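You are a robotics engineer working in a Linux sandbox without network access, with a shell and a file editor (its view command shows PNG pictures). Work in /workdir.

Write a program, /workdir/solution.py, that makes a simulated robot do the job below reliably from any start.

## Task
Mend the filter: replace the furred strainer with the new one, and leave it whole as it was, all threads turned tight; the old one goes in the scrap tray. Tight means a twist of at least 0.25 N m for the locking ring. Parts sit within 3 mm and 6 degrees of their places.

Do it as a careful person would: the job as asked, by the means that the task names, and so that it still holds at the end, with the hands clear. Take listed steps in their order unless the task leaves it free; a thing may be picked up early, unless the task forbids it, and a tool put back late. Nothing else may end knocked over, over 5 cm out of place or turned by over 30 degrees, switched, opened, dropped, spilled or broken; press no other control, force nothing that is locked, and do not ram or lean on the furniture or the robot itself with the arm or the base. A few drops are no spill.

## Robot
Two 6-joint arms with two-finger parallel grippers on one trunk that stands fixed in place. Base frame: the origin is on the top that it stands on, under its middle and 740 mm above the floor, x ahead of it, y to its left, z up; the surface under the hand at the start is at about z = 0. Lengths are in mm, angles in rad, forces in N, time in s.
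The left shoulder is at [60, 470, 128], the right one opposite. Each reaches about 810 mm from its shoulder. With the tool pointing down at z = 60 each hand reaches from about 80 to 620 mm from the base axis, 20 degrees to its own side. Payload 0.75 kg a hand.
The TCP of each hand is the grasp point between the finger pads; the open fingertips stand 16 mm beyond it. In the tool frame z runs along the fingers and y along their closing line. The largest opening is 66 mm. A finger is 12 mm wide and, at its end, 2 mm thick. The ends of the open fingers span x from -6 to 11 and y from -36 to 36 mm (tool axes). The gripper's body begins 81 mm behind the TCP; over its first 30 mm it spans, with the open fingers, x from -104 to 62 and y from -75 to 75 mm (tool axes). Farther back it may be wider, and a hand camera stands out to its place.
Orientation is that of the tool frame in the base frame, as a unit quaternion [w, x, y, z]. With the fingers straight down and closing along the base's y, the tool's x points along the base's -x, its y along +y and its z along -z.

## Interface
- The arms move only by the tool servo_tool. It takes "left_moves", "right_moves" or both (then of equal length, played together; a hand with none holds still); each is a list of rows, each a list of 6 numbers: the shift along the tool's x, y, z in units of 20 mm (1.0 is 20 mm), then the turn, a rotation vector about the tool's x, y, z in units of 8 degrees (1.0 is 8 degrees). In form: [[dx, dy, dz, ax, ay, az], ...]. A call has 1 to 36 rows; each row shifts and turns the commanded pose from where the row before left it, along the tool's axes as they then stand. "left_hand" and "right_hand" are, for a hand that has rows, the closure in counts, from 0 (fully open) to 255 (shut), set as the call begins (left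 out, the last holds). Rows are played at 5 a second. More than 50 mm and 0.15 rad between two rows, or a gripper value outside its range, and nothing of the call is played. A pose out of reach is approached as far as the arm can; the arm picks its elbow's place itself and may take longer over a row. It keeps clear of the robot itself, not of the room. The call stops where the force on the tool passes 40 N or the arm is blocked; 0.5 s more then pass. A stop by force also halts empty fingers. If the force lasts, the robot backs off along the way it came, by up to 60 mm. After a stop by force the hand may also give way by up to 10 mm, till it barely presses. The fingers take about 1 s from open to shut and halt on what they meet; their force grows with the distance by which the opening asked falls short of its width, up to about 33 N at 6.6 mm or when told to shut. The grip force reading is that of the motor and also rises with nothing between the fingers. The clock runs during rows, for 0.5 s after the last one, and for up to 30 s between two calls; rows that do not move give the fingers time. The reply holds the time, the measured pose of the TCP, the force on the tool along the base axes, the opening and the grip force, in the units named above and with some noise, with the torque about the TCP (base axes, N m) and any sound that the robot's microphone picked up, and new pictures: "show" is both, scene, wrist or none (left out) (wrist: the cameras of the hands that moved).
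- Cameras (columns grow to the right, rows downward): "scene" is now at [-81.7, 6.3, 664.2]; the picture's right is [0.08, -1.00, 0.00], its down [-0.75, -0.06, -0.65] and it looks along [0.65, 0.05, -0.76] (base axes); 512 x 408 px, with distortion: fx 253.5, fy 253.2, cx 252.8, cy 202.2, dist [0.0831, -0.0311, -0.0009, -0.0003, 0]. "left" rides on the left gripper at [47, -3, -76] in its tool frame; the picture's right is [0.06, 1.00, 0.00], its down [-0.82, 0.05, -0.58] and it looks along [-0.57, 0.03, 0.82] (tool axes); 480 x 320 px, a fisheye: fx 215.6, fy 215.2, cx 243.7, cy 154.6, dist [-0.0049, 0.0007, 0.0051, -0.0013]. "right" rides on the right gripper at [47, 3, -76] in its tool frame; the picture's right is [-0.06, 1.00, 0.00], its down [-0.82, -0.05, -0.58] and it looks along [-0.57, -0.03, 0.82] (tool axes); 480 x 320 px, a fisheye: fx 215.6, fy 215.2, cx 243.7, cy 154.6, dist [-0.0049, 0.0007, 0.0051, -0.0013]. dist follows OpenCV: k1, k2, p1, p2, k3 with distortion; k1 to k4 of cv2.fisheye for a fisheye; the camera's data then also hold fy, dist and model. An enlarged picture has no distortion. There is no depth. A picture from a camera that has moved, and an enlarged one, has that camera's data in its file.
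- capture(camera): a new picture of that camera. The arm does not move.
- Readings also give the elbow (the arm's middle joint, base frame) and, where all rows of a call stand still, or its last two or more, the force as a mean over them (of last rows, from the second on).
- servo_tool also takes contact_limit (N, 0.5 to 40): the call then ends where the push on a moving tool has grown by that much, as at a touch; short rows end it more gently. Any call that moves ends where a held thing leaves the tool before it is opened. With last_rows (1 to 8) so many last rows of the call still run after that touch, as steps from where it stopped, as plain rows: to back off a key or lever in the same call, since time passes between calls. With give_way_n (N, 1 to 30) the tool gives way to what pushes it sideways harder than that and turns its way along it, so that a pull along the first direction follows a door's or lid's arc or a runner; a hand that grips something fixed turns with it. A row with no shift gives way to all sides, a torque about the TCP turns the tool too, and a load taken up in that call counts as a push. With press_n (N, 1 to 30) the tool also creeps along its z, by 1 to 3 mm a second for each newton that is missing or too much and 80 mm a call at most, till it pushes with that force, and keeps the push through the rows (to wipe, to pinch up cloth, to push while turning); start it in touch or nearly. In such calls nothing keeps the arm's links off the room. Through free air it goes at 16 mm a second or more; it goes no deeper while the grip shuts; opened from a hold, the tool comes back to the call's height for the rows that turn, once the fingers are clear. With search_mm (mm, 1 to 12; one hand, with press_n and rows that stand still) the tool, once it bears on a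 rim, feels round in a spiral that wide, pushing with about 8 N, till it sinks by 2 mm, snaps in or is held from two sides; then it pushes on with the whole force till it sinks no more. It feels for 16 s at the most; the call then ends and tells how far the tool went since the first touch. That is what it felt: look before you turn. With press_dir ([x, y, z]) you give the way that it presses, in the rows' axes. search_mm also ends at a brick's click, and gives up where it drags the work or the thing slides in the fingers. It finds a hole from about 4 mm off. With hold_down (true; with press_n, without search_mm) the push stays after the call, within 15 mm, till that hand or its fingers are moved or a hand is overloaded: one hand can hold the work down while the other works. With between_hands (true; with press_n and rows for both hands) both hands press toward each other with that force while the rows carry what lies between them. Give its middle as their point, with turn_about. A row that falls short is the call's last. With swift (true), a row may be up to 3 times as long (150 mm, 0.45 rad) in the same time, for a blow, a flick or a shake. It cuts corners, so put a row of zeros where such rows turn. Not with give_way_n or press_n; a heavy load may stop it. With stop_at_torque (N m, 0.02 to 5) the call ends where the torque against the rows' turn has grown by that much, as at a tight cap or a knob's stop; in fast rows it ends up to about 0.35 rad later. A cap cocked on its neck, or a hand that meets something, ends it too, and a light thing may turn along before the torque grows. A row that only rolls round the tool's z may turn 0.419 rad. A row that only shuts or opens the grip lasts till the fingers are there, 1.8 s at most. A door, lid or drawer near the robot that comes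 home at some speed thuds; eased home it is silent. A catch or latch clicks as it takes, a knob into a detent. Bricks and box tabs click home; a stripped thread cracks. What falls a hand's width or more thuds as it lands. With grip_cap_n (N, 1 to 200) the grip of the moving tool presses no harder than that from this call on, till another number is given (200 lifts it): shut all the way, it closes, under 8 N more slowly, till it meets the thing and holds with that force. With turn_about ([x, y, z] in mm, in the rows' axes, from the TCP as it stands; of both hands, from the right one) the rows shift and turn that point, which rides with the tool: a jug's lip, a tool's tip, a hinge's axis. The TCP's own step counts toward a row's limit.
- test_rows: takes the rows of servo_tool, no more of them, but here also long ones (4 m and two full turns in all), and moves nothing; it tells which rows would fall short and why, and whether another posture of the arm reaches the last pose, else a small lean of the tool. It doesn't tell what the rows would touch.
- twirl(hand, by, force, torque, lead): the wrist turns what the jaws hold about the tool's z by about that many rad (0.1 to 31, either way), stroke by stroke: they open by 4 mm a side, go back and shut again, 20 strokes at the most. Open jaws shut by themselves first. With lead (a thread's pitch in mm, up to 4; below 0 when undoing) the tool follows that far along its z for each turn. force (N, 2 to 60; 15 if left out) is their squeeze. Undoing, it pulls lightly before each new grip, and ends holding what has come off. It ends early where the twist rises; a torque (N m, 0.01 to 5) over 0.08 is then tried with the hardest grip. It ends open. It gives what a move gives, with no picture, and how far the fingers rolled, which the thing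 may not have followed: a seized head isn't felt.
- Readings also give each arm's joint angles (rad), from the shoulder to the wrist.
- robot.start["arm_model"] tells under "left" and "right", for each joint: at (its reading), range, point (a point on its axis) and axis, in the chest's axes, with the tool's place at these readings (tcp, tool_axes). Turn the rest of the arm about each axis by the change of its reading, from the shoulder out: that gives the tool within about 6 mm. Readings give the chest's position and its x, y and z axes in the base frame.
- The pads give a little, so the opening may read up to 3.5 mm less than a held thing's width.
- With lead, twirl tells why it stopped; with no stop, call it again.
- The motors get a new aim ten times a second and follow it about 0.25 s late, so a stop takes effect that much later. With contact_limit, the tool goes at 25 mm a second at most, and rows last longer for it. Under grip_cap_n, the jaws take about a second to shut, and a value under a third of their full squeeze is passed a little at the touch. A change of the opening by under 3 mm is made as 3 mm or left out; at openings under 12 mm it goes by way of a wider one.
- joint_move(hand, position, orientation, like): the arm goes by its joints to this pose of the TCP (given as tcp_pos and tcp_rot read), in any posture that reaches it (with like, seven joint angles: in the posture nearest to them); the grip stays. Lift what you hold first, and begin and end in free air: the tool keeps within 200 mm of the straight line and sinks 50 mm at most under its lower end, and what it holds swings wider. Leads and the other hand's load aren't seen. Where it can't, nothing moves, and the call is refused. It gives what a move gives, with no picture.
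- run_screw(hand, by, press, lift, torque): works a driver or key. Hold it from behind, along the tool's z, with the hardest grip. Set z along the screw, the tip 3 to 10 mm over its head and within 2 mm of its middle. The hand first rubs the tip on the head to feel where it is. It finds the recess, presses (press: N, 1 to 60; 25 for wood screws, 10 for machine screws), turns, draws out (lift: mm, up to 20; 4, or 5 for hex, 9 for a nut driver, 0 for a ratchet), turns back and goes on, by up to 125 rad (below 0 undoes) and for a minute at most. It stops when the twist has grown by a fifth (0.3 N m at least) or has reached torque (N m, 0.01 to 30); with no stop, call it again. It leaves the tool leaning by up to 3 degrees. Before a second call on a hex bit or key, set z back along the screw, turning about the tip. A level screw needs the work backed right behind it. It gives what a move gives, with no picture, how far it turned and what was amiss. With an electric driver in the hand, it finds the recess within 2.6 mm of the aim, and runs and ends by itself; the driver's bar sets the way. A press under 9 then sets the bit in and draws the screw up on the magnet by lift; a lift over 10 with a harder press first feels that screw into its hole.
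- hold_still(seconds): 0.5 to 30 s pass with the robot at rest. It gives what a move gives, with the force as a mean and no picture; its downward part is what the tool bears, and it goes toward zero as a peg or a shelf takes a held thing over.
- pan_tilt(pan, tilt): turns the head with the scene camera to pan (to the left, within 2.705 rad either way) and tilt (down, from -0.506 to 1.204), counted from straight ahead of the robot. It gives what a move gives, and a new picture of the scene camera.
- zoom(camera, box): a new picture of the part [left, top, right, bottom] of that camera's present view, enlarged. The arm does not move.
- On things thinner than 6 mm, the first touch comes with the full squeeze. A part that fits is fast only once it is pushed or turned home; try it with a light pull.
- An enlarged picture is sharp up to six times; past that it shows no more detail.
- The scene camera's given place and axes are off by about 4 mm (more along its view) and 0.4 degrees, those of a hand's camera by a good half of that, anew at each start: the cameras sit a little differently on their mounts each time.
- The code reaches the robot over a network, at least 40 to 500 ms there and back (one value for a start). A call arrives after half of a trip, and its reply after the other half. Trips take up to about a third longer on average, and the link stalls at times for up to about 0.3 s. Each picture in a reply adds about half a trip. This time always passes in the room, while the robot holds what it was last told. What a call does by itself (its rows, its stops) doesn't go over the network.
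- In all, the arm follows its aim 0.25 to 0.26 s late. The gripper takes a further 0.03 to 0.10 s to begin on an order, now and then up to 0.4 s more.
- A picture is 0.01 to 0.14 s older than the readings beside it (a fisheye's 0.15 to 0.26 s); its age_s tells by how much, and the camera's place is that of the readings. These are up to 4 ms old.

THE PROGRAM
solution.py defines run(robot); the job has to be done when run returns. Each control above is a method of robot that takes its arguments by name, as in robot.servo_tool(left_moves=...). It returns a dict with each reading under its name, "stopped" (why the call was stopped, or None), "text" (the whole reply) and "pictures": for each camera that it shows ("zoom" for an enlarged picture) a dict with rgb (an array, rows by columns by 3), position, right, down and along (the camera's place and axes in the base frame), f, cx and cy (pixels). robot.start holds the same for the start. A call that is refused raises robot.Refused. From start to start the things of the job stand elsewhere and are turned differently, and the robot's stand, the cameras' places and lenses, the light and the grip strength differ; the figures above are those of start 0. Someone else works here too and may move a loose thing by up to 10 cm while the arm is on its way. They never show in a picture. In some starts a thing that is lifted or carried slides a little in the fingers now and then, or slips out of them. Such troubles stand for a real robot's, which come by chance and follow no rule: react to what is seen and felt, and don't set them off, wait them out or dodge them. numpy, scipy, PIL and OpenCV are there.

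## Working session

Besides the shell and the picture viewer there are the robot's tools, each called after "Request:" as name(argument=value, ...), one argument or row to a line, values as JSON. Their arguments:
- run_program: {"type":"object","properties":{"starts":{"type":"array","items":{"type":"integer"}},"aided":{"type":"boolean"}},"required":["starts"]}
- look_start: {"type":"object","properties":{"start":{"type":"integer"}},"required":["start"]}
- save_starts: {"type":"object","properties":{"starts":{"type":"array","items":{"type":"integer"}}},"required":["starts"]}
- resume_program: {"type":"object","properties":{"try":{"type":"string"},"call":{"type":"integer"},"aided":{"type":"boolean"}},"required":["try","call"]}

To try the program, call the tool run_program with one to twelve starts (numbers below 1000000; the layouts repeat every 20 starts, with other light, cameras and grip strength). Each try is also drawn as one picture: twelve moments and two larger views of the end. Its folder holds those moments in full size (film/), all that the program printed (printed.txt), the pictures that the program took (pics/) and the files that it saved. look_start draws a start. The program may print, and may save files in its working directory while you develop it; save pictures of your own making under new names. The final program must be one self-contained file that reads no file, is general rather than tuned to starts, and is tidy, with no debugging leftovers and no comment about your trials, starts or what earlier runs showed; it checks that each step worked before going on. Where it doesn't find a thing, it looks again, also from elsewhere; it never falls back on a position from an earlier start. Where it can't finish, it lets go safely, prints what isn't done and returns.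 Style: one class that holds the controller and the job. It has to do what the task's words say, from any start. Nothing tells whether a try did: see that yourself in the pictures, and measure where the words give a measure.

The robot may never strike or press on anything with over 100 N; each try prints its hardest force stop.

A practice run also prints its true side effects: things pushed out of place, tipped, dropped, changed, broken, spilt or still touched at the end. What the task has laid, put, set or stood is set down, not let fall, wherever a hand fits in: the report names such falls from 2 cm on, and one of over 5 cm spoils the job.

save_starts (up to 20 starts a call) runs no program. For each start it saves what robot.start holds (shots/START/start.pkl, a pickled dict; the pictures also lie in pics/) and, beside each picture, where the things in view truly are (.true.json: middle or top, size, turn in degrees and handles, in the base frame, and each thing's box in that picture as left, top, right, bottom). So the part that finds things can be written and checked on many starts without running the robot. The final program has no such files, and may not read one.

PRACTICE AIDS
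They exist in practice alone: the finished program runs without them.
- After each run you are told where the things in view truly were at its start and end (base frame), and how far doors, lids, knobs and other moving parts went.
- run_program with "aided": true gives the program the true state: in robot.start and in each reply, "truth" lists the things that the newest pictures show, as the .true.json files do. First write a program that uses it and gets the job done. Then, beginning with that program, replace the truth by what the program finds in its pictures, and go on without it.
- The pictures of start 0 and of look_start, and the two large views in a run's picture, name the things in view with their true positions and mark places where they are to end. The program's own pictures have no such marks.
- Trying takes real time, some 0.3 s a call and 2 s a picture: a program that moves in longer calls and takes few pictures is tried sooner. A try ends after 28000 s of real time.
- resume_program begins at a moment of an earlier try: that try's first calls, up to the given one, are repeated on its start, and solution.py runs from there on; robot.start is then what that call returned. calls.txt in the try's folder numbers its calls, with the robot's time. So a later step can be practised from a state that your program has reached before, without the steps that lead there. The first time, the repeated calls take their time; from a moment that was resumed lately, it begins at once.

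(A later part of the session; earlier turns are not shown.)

View /tmp/m.png

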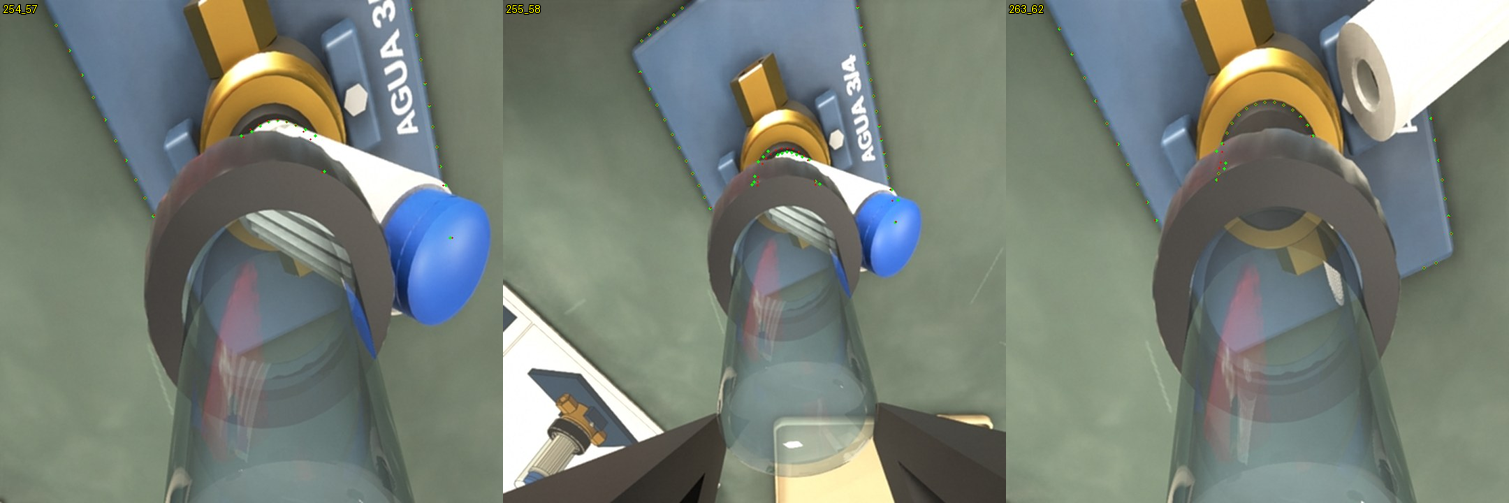

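```bash
cd /workdir && cat dev/main.py | sed -n 1,520p
```

```text
"""Replaces the strainer of a water filter.

The filter is taken apart from the top (ring, bowl, cap, strainer) and built up again in the
leaflet's order. Things are found by fitting their outlines to pictures; the same fits keep the
arms calibrated against the filter's head. Lengths are in mm, angles in rad, forces in N.
"""
from collections import namedtuple

import cv2
import numpy as np
from scipy.ndimage import gaussian_filter1d
from scipy.spatial.transform import Rotation

HANDS = ("left", "right")
JOINTS = [0, 1, 3, 4, 5, 6]
UP = np.array([0.0, 0.0, 1.0])
POINTING_DOWN = np.diag([-1.0, 1.0, -1.0])
FRICTION_LAG = np.array([5.0, 12.0, 9.0, 2.0, 2.0, 2.0]) * 1e-3
GRIP_POINT = np.array([3.0, 0.0, 11.0])
FINGER_EDGES = (((7.0, -0.16, 16.05), (-0.5, -0.22, 15.96), (0, -1, 0)),
                ((-3.0, 0.16, 12.3), (-18.6, 4.53, -30.0), (0, -1, 0)),
                ((12.3, 11.02, -5.0), (8.6, 2.64, 14.0), (1, 0, 0)))
FINGER_HULL = np.array([[-3, -1, 17], [10, -1, 17], [10, 4, 17], [-3, 4, 17],
                        [-27, 5, -50], [20, 5, -50], [22, 36, -50], [-27, 36, -50]], float)
WORKSPACE = np.array([[60.0, -480.0], [500.0, 480.0]])
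SLOT = {"left": slice(0, 6), "right": slice(6, 12), "head": slice(12, 15)}
TRAVEL_HEIGHT = 190.0

# A shape is a list of upright pieces: cylinders (size is the radius) or boxes (half the sides).
# A piece without a tint only hides what lies behind it.
Piece = namedtuple("Piece", "tint size low high")
PLATE = [Piece("blue", (70, 55), 0, 10), Piece(None, 30, 10, 50)]
SCRAP_TRAY = [Piece("red", (80, 80), 0, 25)]
SEAT = [Piece("black", 16.8, 54.5, 57.5), Piece(None, 5.5, 58, 71)]
RING = [Piece("dark", 29.1, 0.5, 19)]
GLASS = [Piece("glass", 20, 10, 96.5)]
STUB = Piece(None, 8.5, 70, 78)
INSIDES = Piece(None, 21, 70, 152)

# grip: where it is held; width: the opening there; seat: its height on the head; entry: the
# height from which it is guided by what is under it.
Part = namedtuple("Part", "shape grip width seat entry")
PARTS = {"bowl": Part(RING + GLASS, 65, 38.4, 54, 152),
         "cap": Part([Piece("blue", 13, 1.3, 13.7)], 10, 24.5, 128, 136),
         "old strainer": Part([Piece("rust", 15, 0, 70), STUB], 58, 28.5, 58, 71),
         "new strainer": Part([Piece("white", 15, 0, 70), STUB], 58, 28.5, 58, 71)}

RING_LEAN, RING_SWING, RING_GRIP, RING_WIDTH = 0.61, 0.9, 12.5, 56.7
RING_TIGHT, RING_FREE, RING_HANG, PITCH = 45.0, 51.0, 9.0, 2.0
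RUNNING_TWIST, TWIST_AIM, TWIST_ENOUGH = 0.1, 0.42, 0.3

inverse = np.linalg.inv


def turn(vector):
    return cv2.Rodrigues(np.asarray(vector, float))[0]


def unit(v):
    return v / np.linalg.norm(v, axis=-1, keepdims=True)


def frame(position=(0, 0, 0), axes=np.eye(3)):
    pose = np.eye(4)
    pose[:3, :3], pose[:3, 3] = axes, position
    return pose


def moved(pose, points):
    return np.asarray(points, float) @ pose[:3, :3].T + pose[:3, 3]


def nudged(pose, change):
    """The pose shifted by change[:3] and turned by change[3:] in its own axes."""
    return pose @ frame(change[:3], turn(change[3:]))


def gap(a, b):
    """Shift and turn, in outer axes, that lead from pose a to pose b."""
    return np.r_[b[:3, 3] - a[:3, 3], Rotation.from_matrix(b[:3, :3] @ a[:3, :3].T).as_rotvec()]


def tilt_of(pose):
    return np.arccos(np.clip(pose[2, 2], -1, 1))


def grip_frame(lean):
    """The upright frame between the fingertips of a leaning tool, in the tool's axes."""
    return frame(GRIP_POINT, (turn([0, -lean, 0]) @ POINTING_DOWN).T)


def variances(*deviations):
    return np.diag(np.square(deviations, dtype=float))


def camera_pose(picture):
    axes = np.array([picture["right"], picture["down"], picture["along"]], float).T
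    return frame(picture["position"], Rotation.from_matrix(axes).as_matrix())


def project(picture, points):
    """Pixels of points that are given in the camera's axes."""
    x, y, z = np.moveaxis(points, -1, 0)
    k = picture.get("dist")
    if picture.get("model") == "fisheye":
        r = np.hypot(x, y) + 1e-9
        t = np.arctan2(r, z)
        g = t * np.polyval([k[3], k[2], k[1], k[0], 1], t * t) / r
        a, b = x * g, y * g
    else:
        a, b = x / np.maximum(z, 1.0), y / np.maximum(z, 1.0)
        if k is not None:
            g = np.polyval([k[4], k[1], k[0], 1], np.minimum(a * a + b * b, 2.5))
            a, b = a * g, b * g
    return np.stack([a * picture["f"] + picture["cx"], b * picture.get("fy", picture["f"]) + picture["cy"]], -1)


def in_view(picture, pixels, margin=0):
    return ((pixels >= margin) & (pixels <= np.array(picture["rgb"].shape[1::-1]) - 1 - margin)).all(-1)


def sample(image, pixels):
    return cv2.remap(image, pixels.astype(np.float32), None, cv2.INTER_LINEAR, borderMode=cv2.BORDER_REPLICATE)


def log_colours(picture):
    return np.log(cv2.GaussianBlur(picture["rgb"].astype(np.float32), (0, 0), 0.7) + 20)


def tinted(picture, tint):
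    """A picture in which things of that tint are brighter than what surrounds them."""
    r, g, b = np.moveaxis(log_colours(picture), 2, 0)
    light = (r + g + b) / 3
    return {"blue": lambda: np.maximum(b - (g + r) / 2, -0.1),
            "glass": lambda: np.clip(b - r, -0.1, 0.3) - 0.3 * light,
            "red": lambda: np.maximum(r - g, 0.2),
            "rust": lambda: np.clip(r - g, -0.1, 0.35) + np.clip(g - b, 0.1, 0.35),
            "white": lambda: 0.5 * np.minimum(np.minimum(r, g), b) - np.clip(r - b + 0.05, 0, 0.4),
            "dark": lambda: -0.4 * light - np.clip(2 * g - r - b, -0.05, 0.2) - 0.5 * np.clip(b - r - 0.1, 0, 0.4),
            "black": lambda: -0.5 * light}[tint]()


def raised(shape, height):
    return [piece._replace(low=piece.low + height, high=piece.high + height) for piece in shape]


def hull_points(shape, margin=0.0):
    points = []
    for piece in shape:
        if np.isscalar(piece.size):
            angle = np.arange(12) * np.pi / 6
            rim = np.c_[np.cos(angle), np.sin(angle)] * (piece.size + margin)
        else:
            rim = np.array([[1, 1], [1, -1], [-1, -1], [-1, 1]]) * np.add(piece.size, margin)
        points += [np.c_[rim, np.full(len(rim), z)] for z in (piece.low, piece.high)]
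    return np.concatenate(points)


def box_outline(piece, eye, n=20, rounding=2.0):
    """Rows of (point, tangent, outward normal) along the silhouette of a flat box."""
    sides = []
    for axis, sign in ((0, 1), (0, -1), (1, 1), (1, -1)):
        out, along = sign * np.eye(3)[axis], np.eye(3)[1 - axis]
        near = eye @ out > piece.size[axis]
        line = out * (piece.size[axis] - rounding) + UP * (piece.low + rounding if near else piece.high - rounding)
        line = line + np.linspace(-1, 1, n)[:, None] * along * (piece.size[1 - axis] - 8)
        normal = unit(np.cross(along, line - eye))
        normal *= np.sign(normal @ (out - UP if near else out + UP))[:, None]
        sides.append(np.stack([line + rounding * normal, np.tile(along, (n, 1)), normal], 1))
    return np.concatenate(sides)


def cylinder_outline(piece, eye, n=14):
    """Rows of (point, tangent, outward normal) along the silhouette of a cylinder."""
    toward = np.arctan2(eye[1], eye[0])
    half = np.arccos(min(1.0, piece.size / np.hypot(eye[0], eye[1])))
    spread = np.linspace(-0.93, 0.93, n)
    near, far = toward + half * spread, toward + np.pi + (np.pi - half) * spread
    heights = (piece.low + piece.high + spread * (piece.high - piece.low)) / 2
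    strokes = [(near if eye[2] > piece.low else far, piece.low, True), (far if eye[2] > piece.high else near, piece.high, True),
               (np.full(n, toward - half), heights, False), (np.full(n, toward + half), heights, False)]
    rows = []
    for angle, z, is_rim in strokes:
        out = np.c_[np.cos(angle), np.sin(angle), np.zeros(n)]
        rows.append(np.stack([out * piece.size + np.outer(z, UP), np.cross(UP, out) if is_rim else out * 0 + UP, out], 1))
    return np.concatenate(rows)


def hidden(piece, eye, points):
    """Which points the cylinder hides from the eye."""
    ray = points - eye
    rise = np.where(np.abs(ray[:, 2]) < 1e-9, 1e-9, ray[:, 2])
    a, b = np.sort(np.clip([(piece.low + 0.1 - eye[2]) / rise, (piece.high - 0.1 - eye[2]) / rise], 0, 1), axis=0)
    t = np.clip(-(ray[:, :2] @ eye[:2]) / ((ray[:, :2] ** 2).sum(1) + 1e-9), a, b)
    return (b > a) & (np.linalg.norm(eye[:2] + t[:, None] * ray[:, :2], axis=1) < piece.size + 0.5)


def outline(shape, eye):
    """The visible silhouette of a shape, as a list of (tint, rows)."""
    solid = [piece for piece in shape if np.isscalar(piece.size) and piece.tint != "glass"]
    strokes = []
    for piece in shape:
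        if piece.tint:
            rows = (cylinder_outline if np.isscalar(piece.size) else box_outline)(piece, eye)
            for other in solid:
                if other is not piece:
                    rows = rows[~hidden(other, eye, rows[:, 0])]
            strokes.append((piece.tint, rows))
    return strokes


def find_edges(image, pixels, normals, reach):
    """How far along its normal from each pixel the tint falls off, and how steeply.

    The image holds tint and brightness; weighting by the latter keeps an edge from drifting to its darker side.
    """
    steps = np.arange(-reach - 3, reach + 3.01, 0.5)
    line = pixels[:, None] + steps[:, None] * normals[:, None]
    across = (normals[:, ::-1] * [-1, 1])[:, None]
    profile = np.mean([sample(image, line + side * across) for side in (-2, -1, 0, 1, 2)], axis=0)
    fall = -2 * gaussian_filter1d(profile[..., 0], 2.0, axis=1, order=1)
    contrast = fall * profile[..., 1]
    each = np.arange(len(pixels))
    rough = 6 + (fall[:, 6:-6] / (1 + (steps[6:-6] / reach) ** 2)).argmax(1)
    best = rough - 3 + contrast[each[:, None], rough[:, None] + np.arange(-3, 4)].argmax(1)
    a, b, c = (contrast[each, best + i] for i in (-1, 0, 1))
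    return steps[best] + 0.25 * np.clip((a - c) / np.minimum(a - 2 * b + c, -1e-6), -1, 1), fall[each, rough]


def fit_outline(picture, pose, strokes_for, prior, reaches, blocked=None, change=np.zeros(6)):
    """Fit a thing's pose in the camera's axes, searching ever nearer to its outline.

    Returns the change of the pose, its covariance and the share of the outline that was found.
    """
    images, information, share = {}, inverse(prior), 0.0
    for reach in reaches:
        now = nudged(pose, change)
        found, wanted = [np.zeros((0, 8))], 0
        for tint, rows in strokes_for(inverse(now)[:3, 3]):
            at, ahead, out = (project(picture, moved(now, rows[:, 0] + 0.1 * d)) for d in (0, rows[:, 1], rows[:, 2]))
            normal = unit(ahead - at + 1e-12)[:, ::-1] * [-1, 1]
            normal *= np.sign(((out - at) * normal).sum(1))[:, None]
            keep = in_view(picture, at, 4)
            if blocked is not None:
                keep[keep] = ~blocked[at[keep, 1].astype(int), at[keep, 0].astype(int)]
            if not keep.any():
                continue
            if tint not in images:
                images[tint] = np.dstack([tinted(picture, tint), picture["rgb"].mean(2, np.float32) + 20])
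            grain = moved(now, rows[keep, 0])[:, 2] / picture["f"]
            shift, fall = find_edges(images[tint], at[keep], normal[keep], max(4, round(reach / np.median(grain))))
            edges = np.c_[rows[keep, 0], normal[keep], at[keep] + shift[:, None] * normal[keep], grain]
            found.append(edges[fall > 0.008])
            wanted += keep.sum()
        found = np.concatenate(found)
        if len(found) < 10:
            return np.zeros(6), prior, 0.0

        def misses(y):
            offset = project(picture, moved(nudged(pose, y), found[:, :3])) - found[:, 5:7]
            return (offset * found[:, 3:5]).sum(1) * found[:, 7]

        tolerance = np.maximum(0.3, 0.6 * found[:, 7])
        for width in (1.0, 0.5, 0.25, 0.25, 0.25):
            miss = misses(change)
            slope = np.array([misses(change + 1e-4 * e) - miss for e in np.eye(6)]).T / 1e-4
            weight = 1 / (1 + (miss / np.maximum(tolerance, width * reach)) ** 2) ** 2 / (2 * tolerance) ** 2
            covariance = inverse(information + slope.T @ (slope * weight[:, None]))
            change = change - covariance @ (information @ change + slope.T @ (weight * miss))
        share = (np.abs(misses(change)) < 2.5 * tolerance).sum() / wanted
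    picture.setdefault("marks", []).append((project(picture, moved(nudged(pose, change), found[:, :3])), found[:, 5:7]))  # DEBUG
    return change, covariance, share


def scan(picture, pose, shape, spans, yaws=None):
    """The shift within spans (x, y) and the yaw at which the outline stands out best from its ground."""
    step = 4.0 if np.isscalar(shape[0].size) else 10.0
    cells = np.stack(np.meshgrid(*(np.arange(-span, span + 1, step) for span in spans)), -1).reshape(-1, 2)
    eye = inverse(pose)[:3, 3]
    tint, rows = outline(shape, eye)[0]
    image, rows = tinted(picture, tint), rows[::2]
    if yaws is None:
        yaws = [np.arctan2(eye[1] - cells[:, 1], eye[0] - cells[:, 0]) - np.arctan2(eye[1], eye[0])]
    best = (-np.inf, None)
    for yaw in yaws:
        yaw = np.broadcast_to(yaw, len(cells))
        values, seen = [], True
        for side in (-step, step):
            points = rows[:, 0] + side * rows[:, 2]
            flat = (points[:, 0] + 1j * points[:, 1]) * np.exp(1j * yaw)[:, None] + (cells @ [1, 1j])[:, None]
            pixels = project(picture, moved(pose, np.stack([flat.real, flat.imag, flat.real * 0 + points[:, 2]], -1)))
            values.append(sample(image, pixels))
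            seen = seen & in_view(picture, pixels)
        score = (np.tanh((values[0] - values[1]) / 0.15) * seen).mean(1)
        i = score.argmax()
        if score[i] > best[0]:
            best = (score[i], np.r_[cells[i], 0, 0, 0, yaw[i]])
    return best[1]


def excess(twists):
    """The twists read so far, less that of the freely running ring, which includes the arm's friction."""
    twists = np.array([RUNNING_TWIST] * 5 + twists)
    return twists - np.median(twists)


def at_stop(twists):
    last = excess(twists)
    return (last[-2] > 0.27 and last[-1] > TWIST_AIM) or last[-5:].min() > 0.2


class FilterChange:
    """The controller of both arms and the job. A step that goes wrong raises RuntimeError."""

    def __init__(self, robot):
        self.robot = robot
        self.reading = start = robot.start
        self.lens = dict(start["pictures"])
        self.belief = np.zeros(15)
        self.spread = variances(*[0.03, 0.03, 0.03, 0.04, 0.04, 0.04] * 2, 7, 7, 0.012)
        self.arm, self.mount, self.guide, self.held = {}, {}, {}, {}
        self.aim, self.way, self.lag, self.doubt = {}, {}, {}, {}
        chest = frame(start["chest position"], np.array(start["chest axes"]).T)
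        for hand in HANDS:
            model = start["arm_model"][hand]
            axes = Rotation.from_matrix(np.array(model["tool_axes"]).T).as_matrix()
            self.arm[hand] = dict(at=np.array(model["at"])[JOINTS], range=np.array(model["range"])[JOINTS],
                                  point=moved(chest, np.array(model["point"])[JOINTS]),
                                  axis=unit(np.array(model["axis"])[JOINTS] @ chest[:3, :3].T),
                                  tool=chest @ frame(model["tcp"], axes))
            self.mount[hand] = inverse(self.read_pose(hand)) @ camera_pose(self.lens[hand])
            self.guide[hand], self.held[hand] = grip_frame(0), None
            self.aim[hand], self.way[hand] = self.joints(hand), np.zeros(6)
            self.lag[hand] = np.c_[np.zeros(6), FRICTION_LAG]
            self.doubt[hand] = np.array([variances(5e-3, 0.3 * lag) for lag in FRICTION_LAG])
        self.stack = ["old strainer", "cap", "bowl"]
        self.ring_height = RING_TIGHT
        self.places, self.spots, self.user = {}, {}, {}
        self.registered, self.active = set(), None

    # ---- kinematics ----

    def forward(self, hand, q):
        """The tool's pose at these joint angles, and its derivatives by them."""
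        arm, pose, points, axes = self.arm[hand], np.eye(4), [], []
        for point, axis, angle in zip(arm["point"], arm["axis"], q - arm["at"]):
            points.append(moved(pose, point))
            axes.append(pose[:3, :3] @ axis)
            step = turn(axis * angle)
            pose = pose @ frame(point - step @ point, step)
        pose = pose @ arm["tool"]
        return pose, np.r_[np.cross(axes, pose[:3, 3] - points).T, np.transpose(axes)]

    def backward(self, hand, goal, q):
        """Joint angles near q that give the pose."""
        weight = np.array([1, 1, 1, 200, 200, 200.0])
        for _ in range(60):
            pose, jacobian = self.forward(hand, q)
            miss, jacobian = gap(pose, goal) * weight, jacobian * weight[:, None]
            size = np.linalg.norm(miss)
            if size < 0.01:
                break
            step = np.linalg.solve(jacobian.T @ jacobian + np.eye(6) * (1 + size), jacobian.T @ miss)
            q = np.clip(q + step * min(1, 0.4 / np.abs(step).max()), *self.arm[hand]["range"].T)
        if size > 2:
            raise RuntimeError("the %s arm cannot reach %s" % (hand, goal[:3, 3].round()))
        return q

    def read_pose(self, hand):
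        w, x, y, z = self.reading[hand + "_tcp_rot"]
        return frame(self.reading[hand + "_tcp_pos"], Rotation.from_quat([x, y, z, w]).as_matrix())

    def joints(self, hand):
        """The calibrated joint angles; the finer reading of the TCP makes up for their rounding."""
        q = np.array(self.reading[hand + "_joint angles"])[JOINTS]
        pose, jacobian = self.forward(hand, q)
        jacobian, miss = jacobian[:3], self.read_pose(hand)[:3, 3] - pose[:3, 3]
        return q + jacobian.T @ np.linalg.solve(jacobian @ jacobian.T + np.eye(3) * 5e3, miss) + self.belief[SLOT[hand]]

    def pose(self, hand):
        return self.forward(hand, self.joints(hand))[0]

    def point(self, hand):
        """Where the guided point is: between the fingertips, or at the foot of the held part."""
        return (self.pose(hand) @ self.guide[hand])[:3, 3]

    def force(self, hand):
        return np.array(self.reading[hand + "_contact_force"])

    def outward(self, hand, place):
        return np.asarray(place)[..., :2] - self.arm[hand]["point"][0, :2]

    def station(self, hand, place, swing=0.0):
        """The tool's pose that has the guided frame upright at the place, facing away from the shoulder."""
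        x, y = self.outward(hand, place)
        return frame(place, turn(UP * (np.arctan2(y, x) + swing))) @ inverse(self.guide[hand])

    def nearest_hand(self, *places):
        return min(HANDS, key=lambda hand: max(np.linalg.norm(self.outward(hand, place)) for place in places))

    def lean_for(self, hand, height, *places):
        """The least lean with which the arm reaches over the places without stretching."""
        distance = max(np.linalg.norm(self.outward(hand, place)) for place in places)
        leans = np.arange(0.35, 0.9, 0.03)
        span = np.hypot(distance - 211 * np.sin(leans), height + 211 * np.cos(leans) - self.arm[hand]["point"][1, 2])
        return leans[np.maximum(span, 560).argmin()]

    # ---- motion ----

    def call(self, name, **arguments):
        reply = getattr(self.robot, name)(**arguments)
        if "left_tcp_pos" in reply:
            self.reading = reply
        return reply

    def rows_to(self, hand, aims):
        rows, q = [], self.aim[hand]
        pose = self.forward(hand, q)[0]
        for aim in aims:
            span = gap(pose, self.forward(hand, aim)[0])
            n = 1 + int(max(np.linalg.norm(span[:3]) / 40, np.linalg.norm(span[3:]) / 0.13, np.abs(aim - q).max() / 0.2))
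            for i in range(1, n + 1):
                last, pose = pose, self.forward(hand, q + (aim - q) * i / n)[0]
                step = gap(np.eye(4), inverse(last) @ pose)
                rows.append(np.r_[step[:3] / 20, step[3:] / np.radians(8)].tolist())
            q = aim
        self.aim[hand] = q
        return rows

    def send(self, hand, rows, **options):
        """Play the rows. Returns why they were stopped, if they were."""
        for i in range(0, len(rows), 36):
            stopped = self.call("servo_tool", **{hand + "_moves": rows[i:i + 36]}, **options)["stopped"]
            if stopped:
                self.aim[hand] = self.joints(hand) - self.belief[SLOT[hand]]
                self.way[hand] = np.zeros(6)
                self.doubt[hand][:, 0, 0] += 1e-2 ** 2
                return stopped
        return None

    def follow(self, hand, path, free=True, **options):
        """Lead the joints through the path, aiming ahead of each by what its friction holds back."""
        lag, offset, begin = self.lag[hand], self.belief[SLOT[hand]], self.joints(hand)
        q, aim, aims, driven = begin, self.aim[hand], [], np.zeros(6, bool)
        for goal in path:
            going = np.abs(goal - q) > 5e-4
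            self.way[hand] = np.where(going, np.sign(goal - q), self.way[hand])
            q = np.where(going, goal, q)
            aim = np.where(going, q - offset + lag[:, 0] + self.way[hand] * lag[:, 1], aim)
            aims.append(aim)
            driven |= going
        stopped = self.send(hand, self.rows_to(hand, aims), **options)
        if stopped and not options:
            raise RuntimeError("the %s arm was stopped: %s" % (hand, stopped))
        if free and not stopped:
            self.learn_lag(hand, driven, np.abs(q - begin)[:5].max())
        return stopped

    def learn_lag(self, hand, driven, distance):
        """A Kalman step on each driven joint's sag and friction, from how far it trails its aim."""
        lag, trail = self.lag[hand], self.aim[hand] - self.joints(hand) + self.belief[SLOT[hand]]
        drift = 1e-3 + 0.02 * distance
        for j in np.flatnonzero(driven):
            doubt = self.doubt[hand][j] + variances(drift, 30 * drift * FRICTION_LAG[j])
            h = np.array([1, self.way[hand][j]])
            gain = doubt @ h / (h @ doubt @ h + (1e-3 + 0.1 * FRICTION_LAG[j]) ** 2)
            lag[j] += gain * (trail[j] - h @ lag[j])
            lag[j, 1] = np.clip(lag[j, 1], 0.3 * FRICTION_LAG[j], 2.0 * FRICTION_LAG[j])
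            self.doubt[hand][j] = doubt - np.outer(gain, h @ doubt)

    def go(self, hand, *goals, step=25.0, **options):
        """Move the tool along straight lines through the poses."""
        q, path = self.joints(hand), []
        pose = self.forward(hand, q)[0]
        for goal in goals:
            span = gap(pose, goal)
            n = 1 + int(max(np.linalg.norm(span[:3]) / step, np.linalg.norm(span[3:]) / 0.1))
            for t in np.arange(1, n + 1) / n:
                q = self.backward(hand, frame(pose[:3, 3] + t * span[:3], turn(t * span[3:]) @ pose[:3, :3]), q)
                path.append(q)
            pose = goal
        return self.follow(hand, path, **options)

    def travel(self, hand, place, height=TRAVEL_HEIGHT):
        """Go to the place from above, crossing the table no lower than the height."""
        here = self.point(hand)
        height = max(height, place[2])
        rise = [frame(UP * (height - here[2])) @ self.pose(hand)] if here[2] < height - 8 else []
        across = np.linspace(np.r_[here[:2], max(height, here[2])], np.r_[place[:2], height],
                             2 + int(np.linalg.norm(place[:2] - here[:2]) / 74))[1:]
        down = [place] if height > place[2] else []
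        self.go(hand, *rise, *(self.station(hand, p) for p in [*across, *down]))

    def settle(self, hand, place, within, swing=0.0):
        """Bring the guided point to rest at the place."""
        goal = self.station(hand, place, swing)
        for _ in range(8):
            q, miss = self.joints(hand), place - self.point(hand)
            pose, jacobian = self.forward(hand, q)
            lean = np.linalg.norm(gap(pose, goal)[3:])
            if np.linalg.norm(miss * [1, 1, 0.35]) < within and lean < 0.02:
                break
            if np.linalg.norm(self.force(hand)) > 22:
                raise RuntimeError("something is in the way of the %s hand" % hand)
            if lean < 0.015:
                lever = jacobian[:3, :3] + np.cross(jacobian[3:, :3].T, self.point(hand) - pose[:3, 3]).T
                q[:3] += lever.T @ np.linalg.solve(lever @ lever.T + np.eye(3) * 300, miss)
                self.follow(hand, [q])
            else:
                self.go(hand, goal)
        self.debug("settle", _, place - self.point(hand))  # DEBUG

    def lower(self, hand, place, step=2.5):
        """Go down toward the place, step by step, until something bears the hand. Returns the height."""
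        free_force = self.force(hand)[2]
        for z in np.arange(self.point(hand)[2] - step, place[2] - step / 2, -step):
            self.go(hand, self.station(hand, np.r_[place[:2], z]))
            force = self.force(hand)
            self.debug("lower", z, self.point(hand) - np.r_[place[:2], z], force)  # DEBUG
            if force[2] > max(free_force, 1.0) + 4.5 or np.linalg.norm(force) > 22:
```

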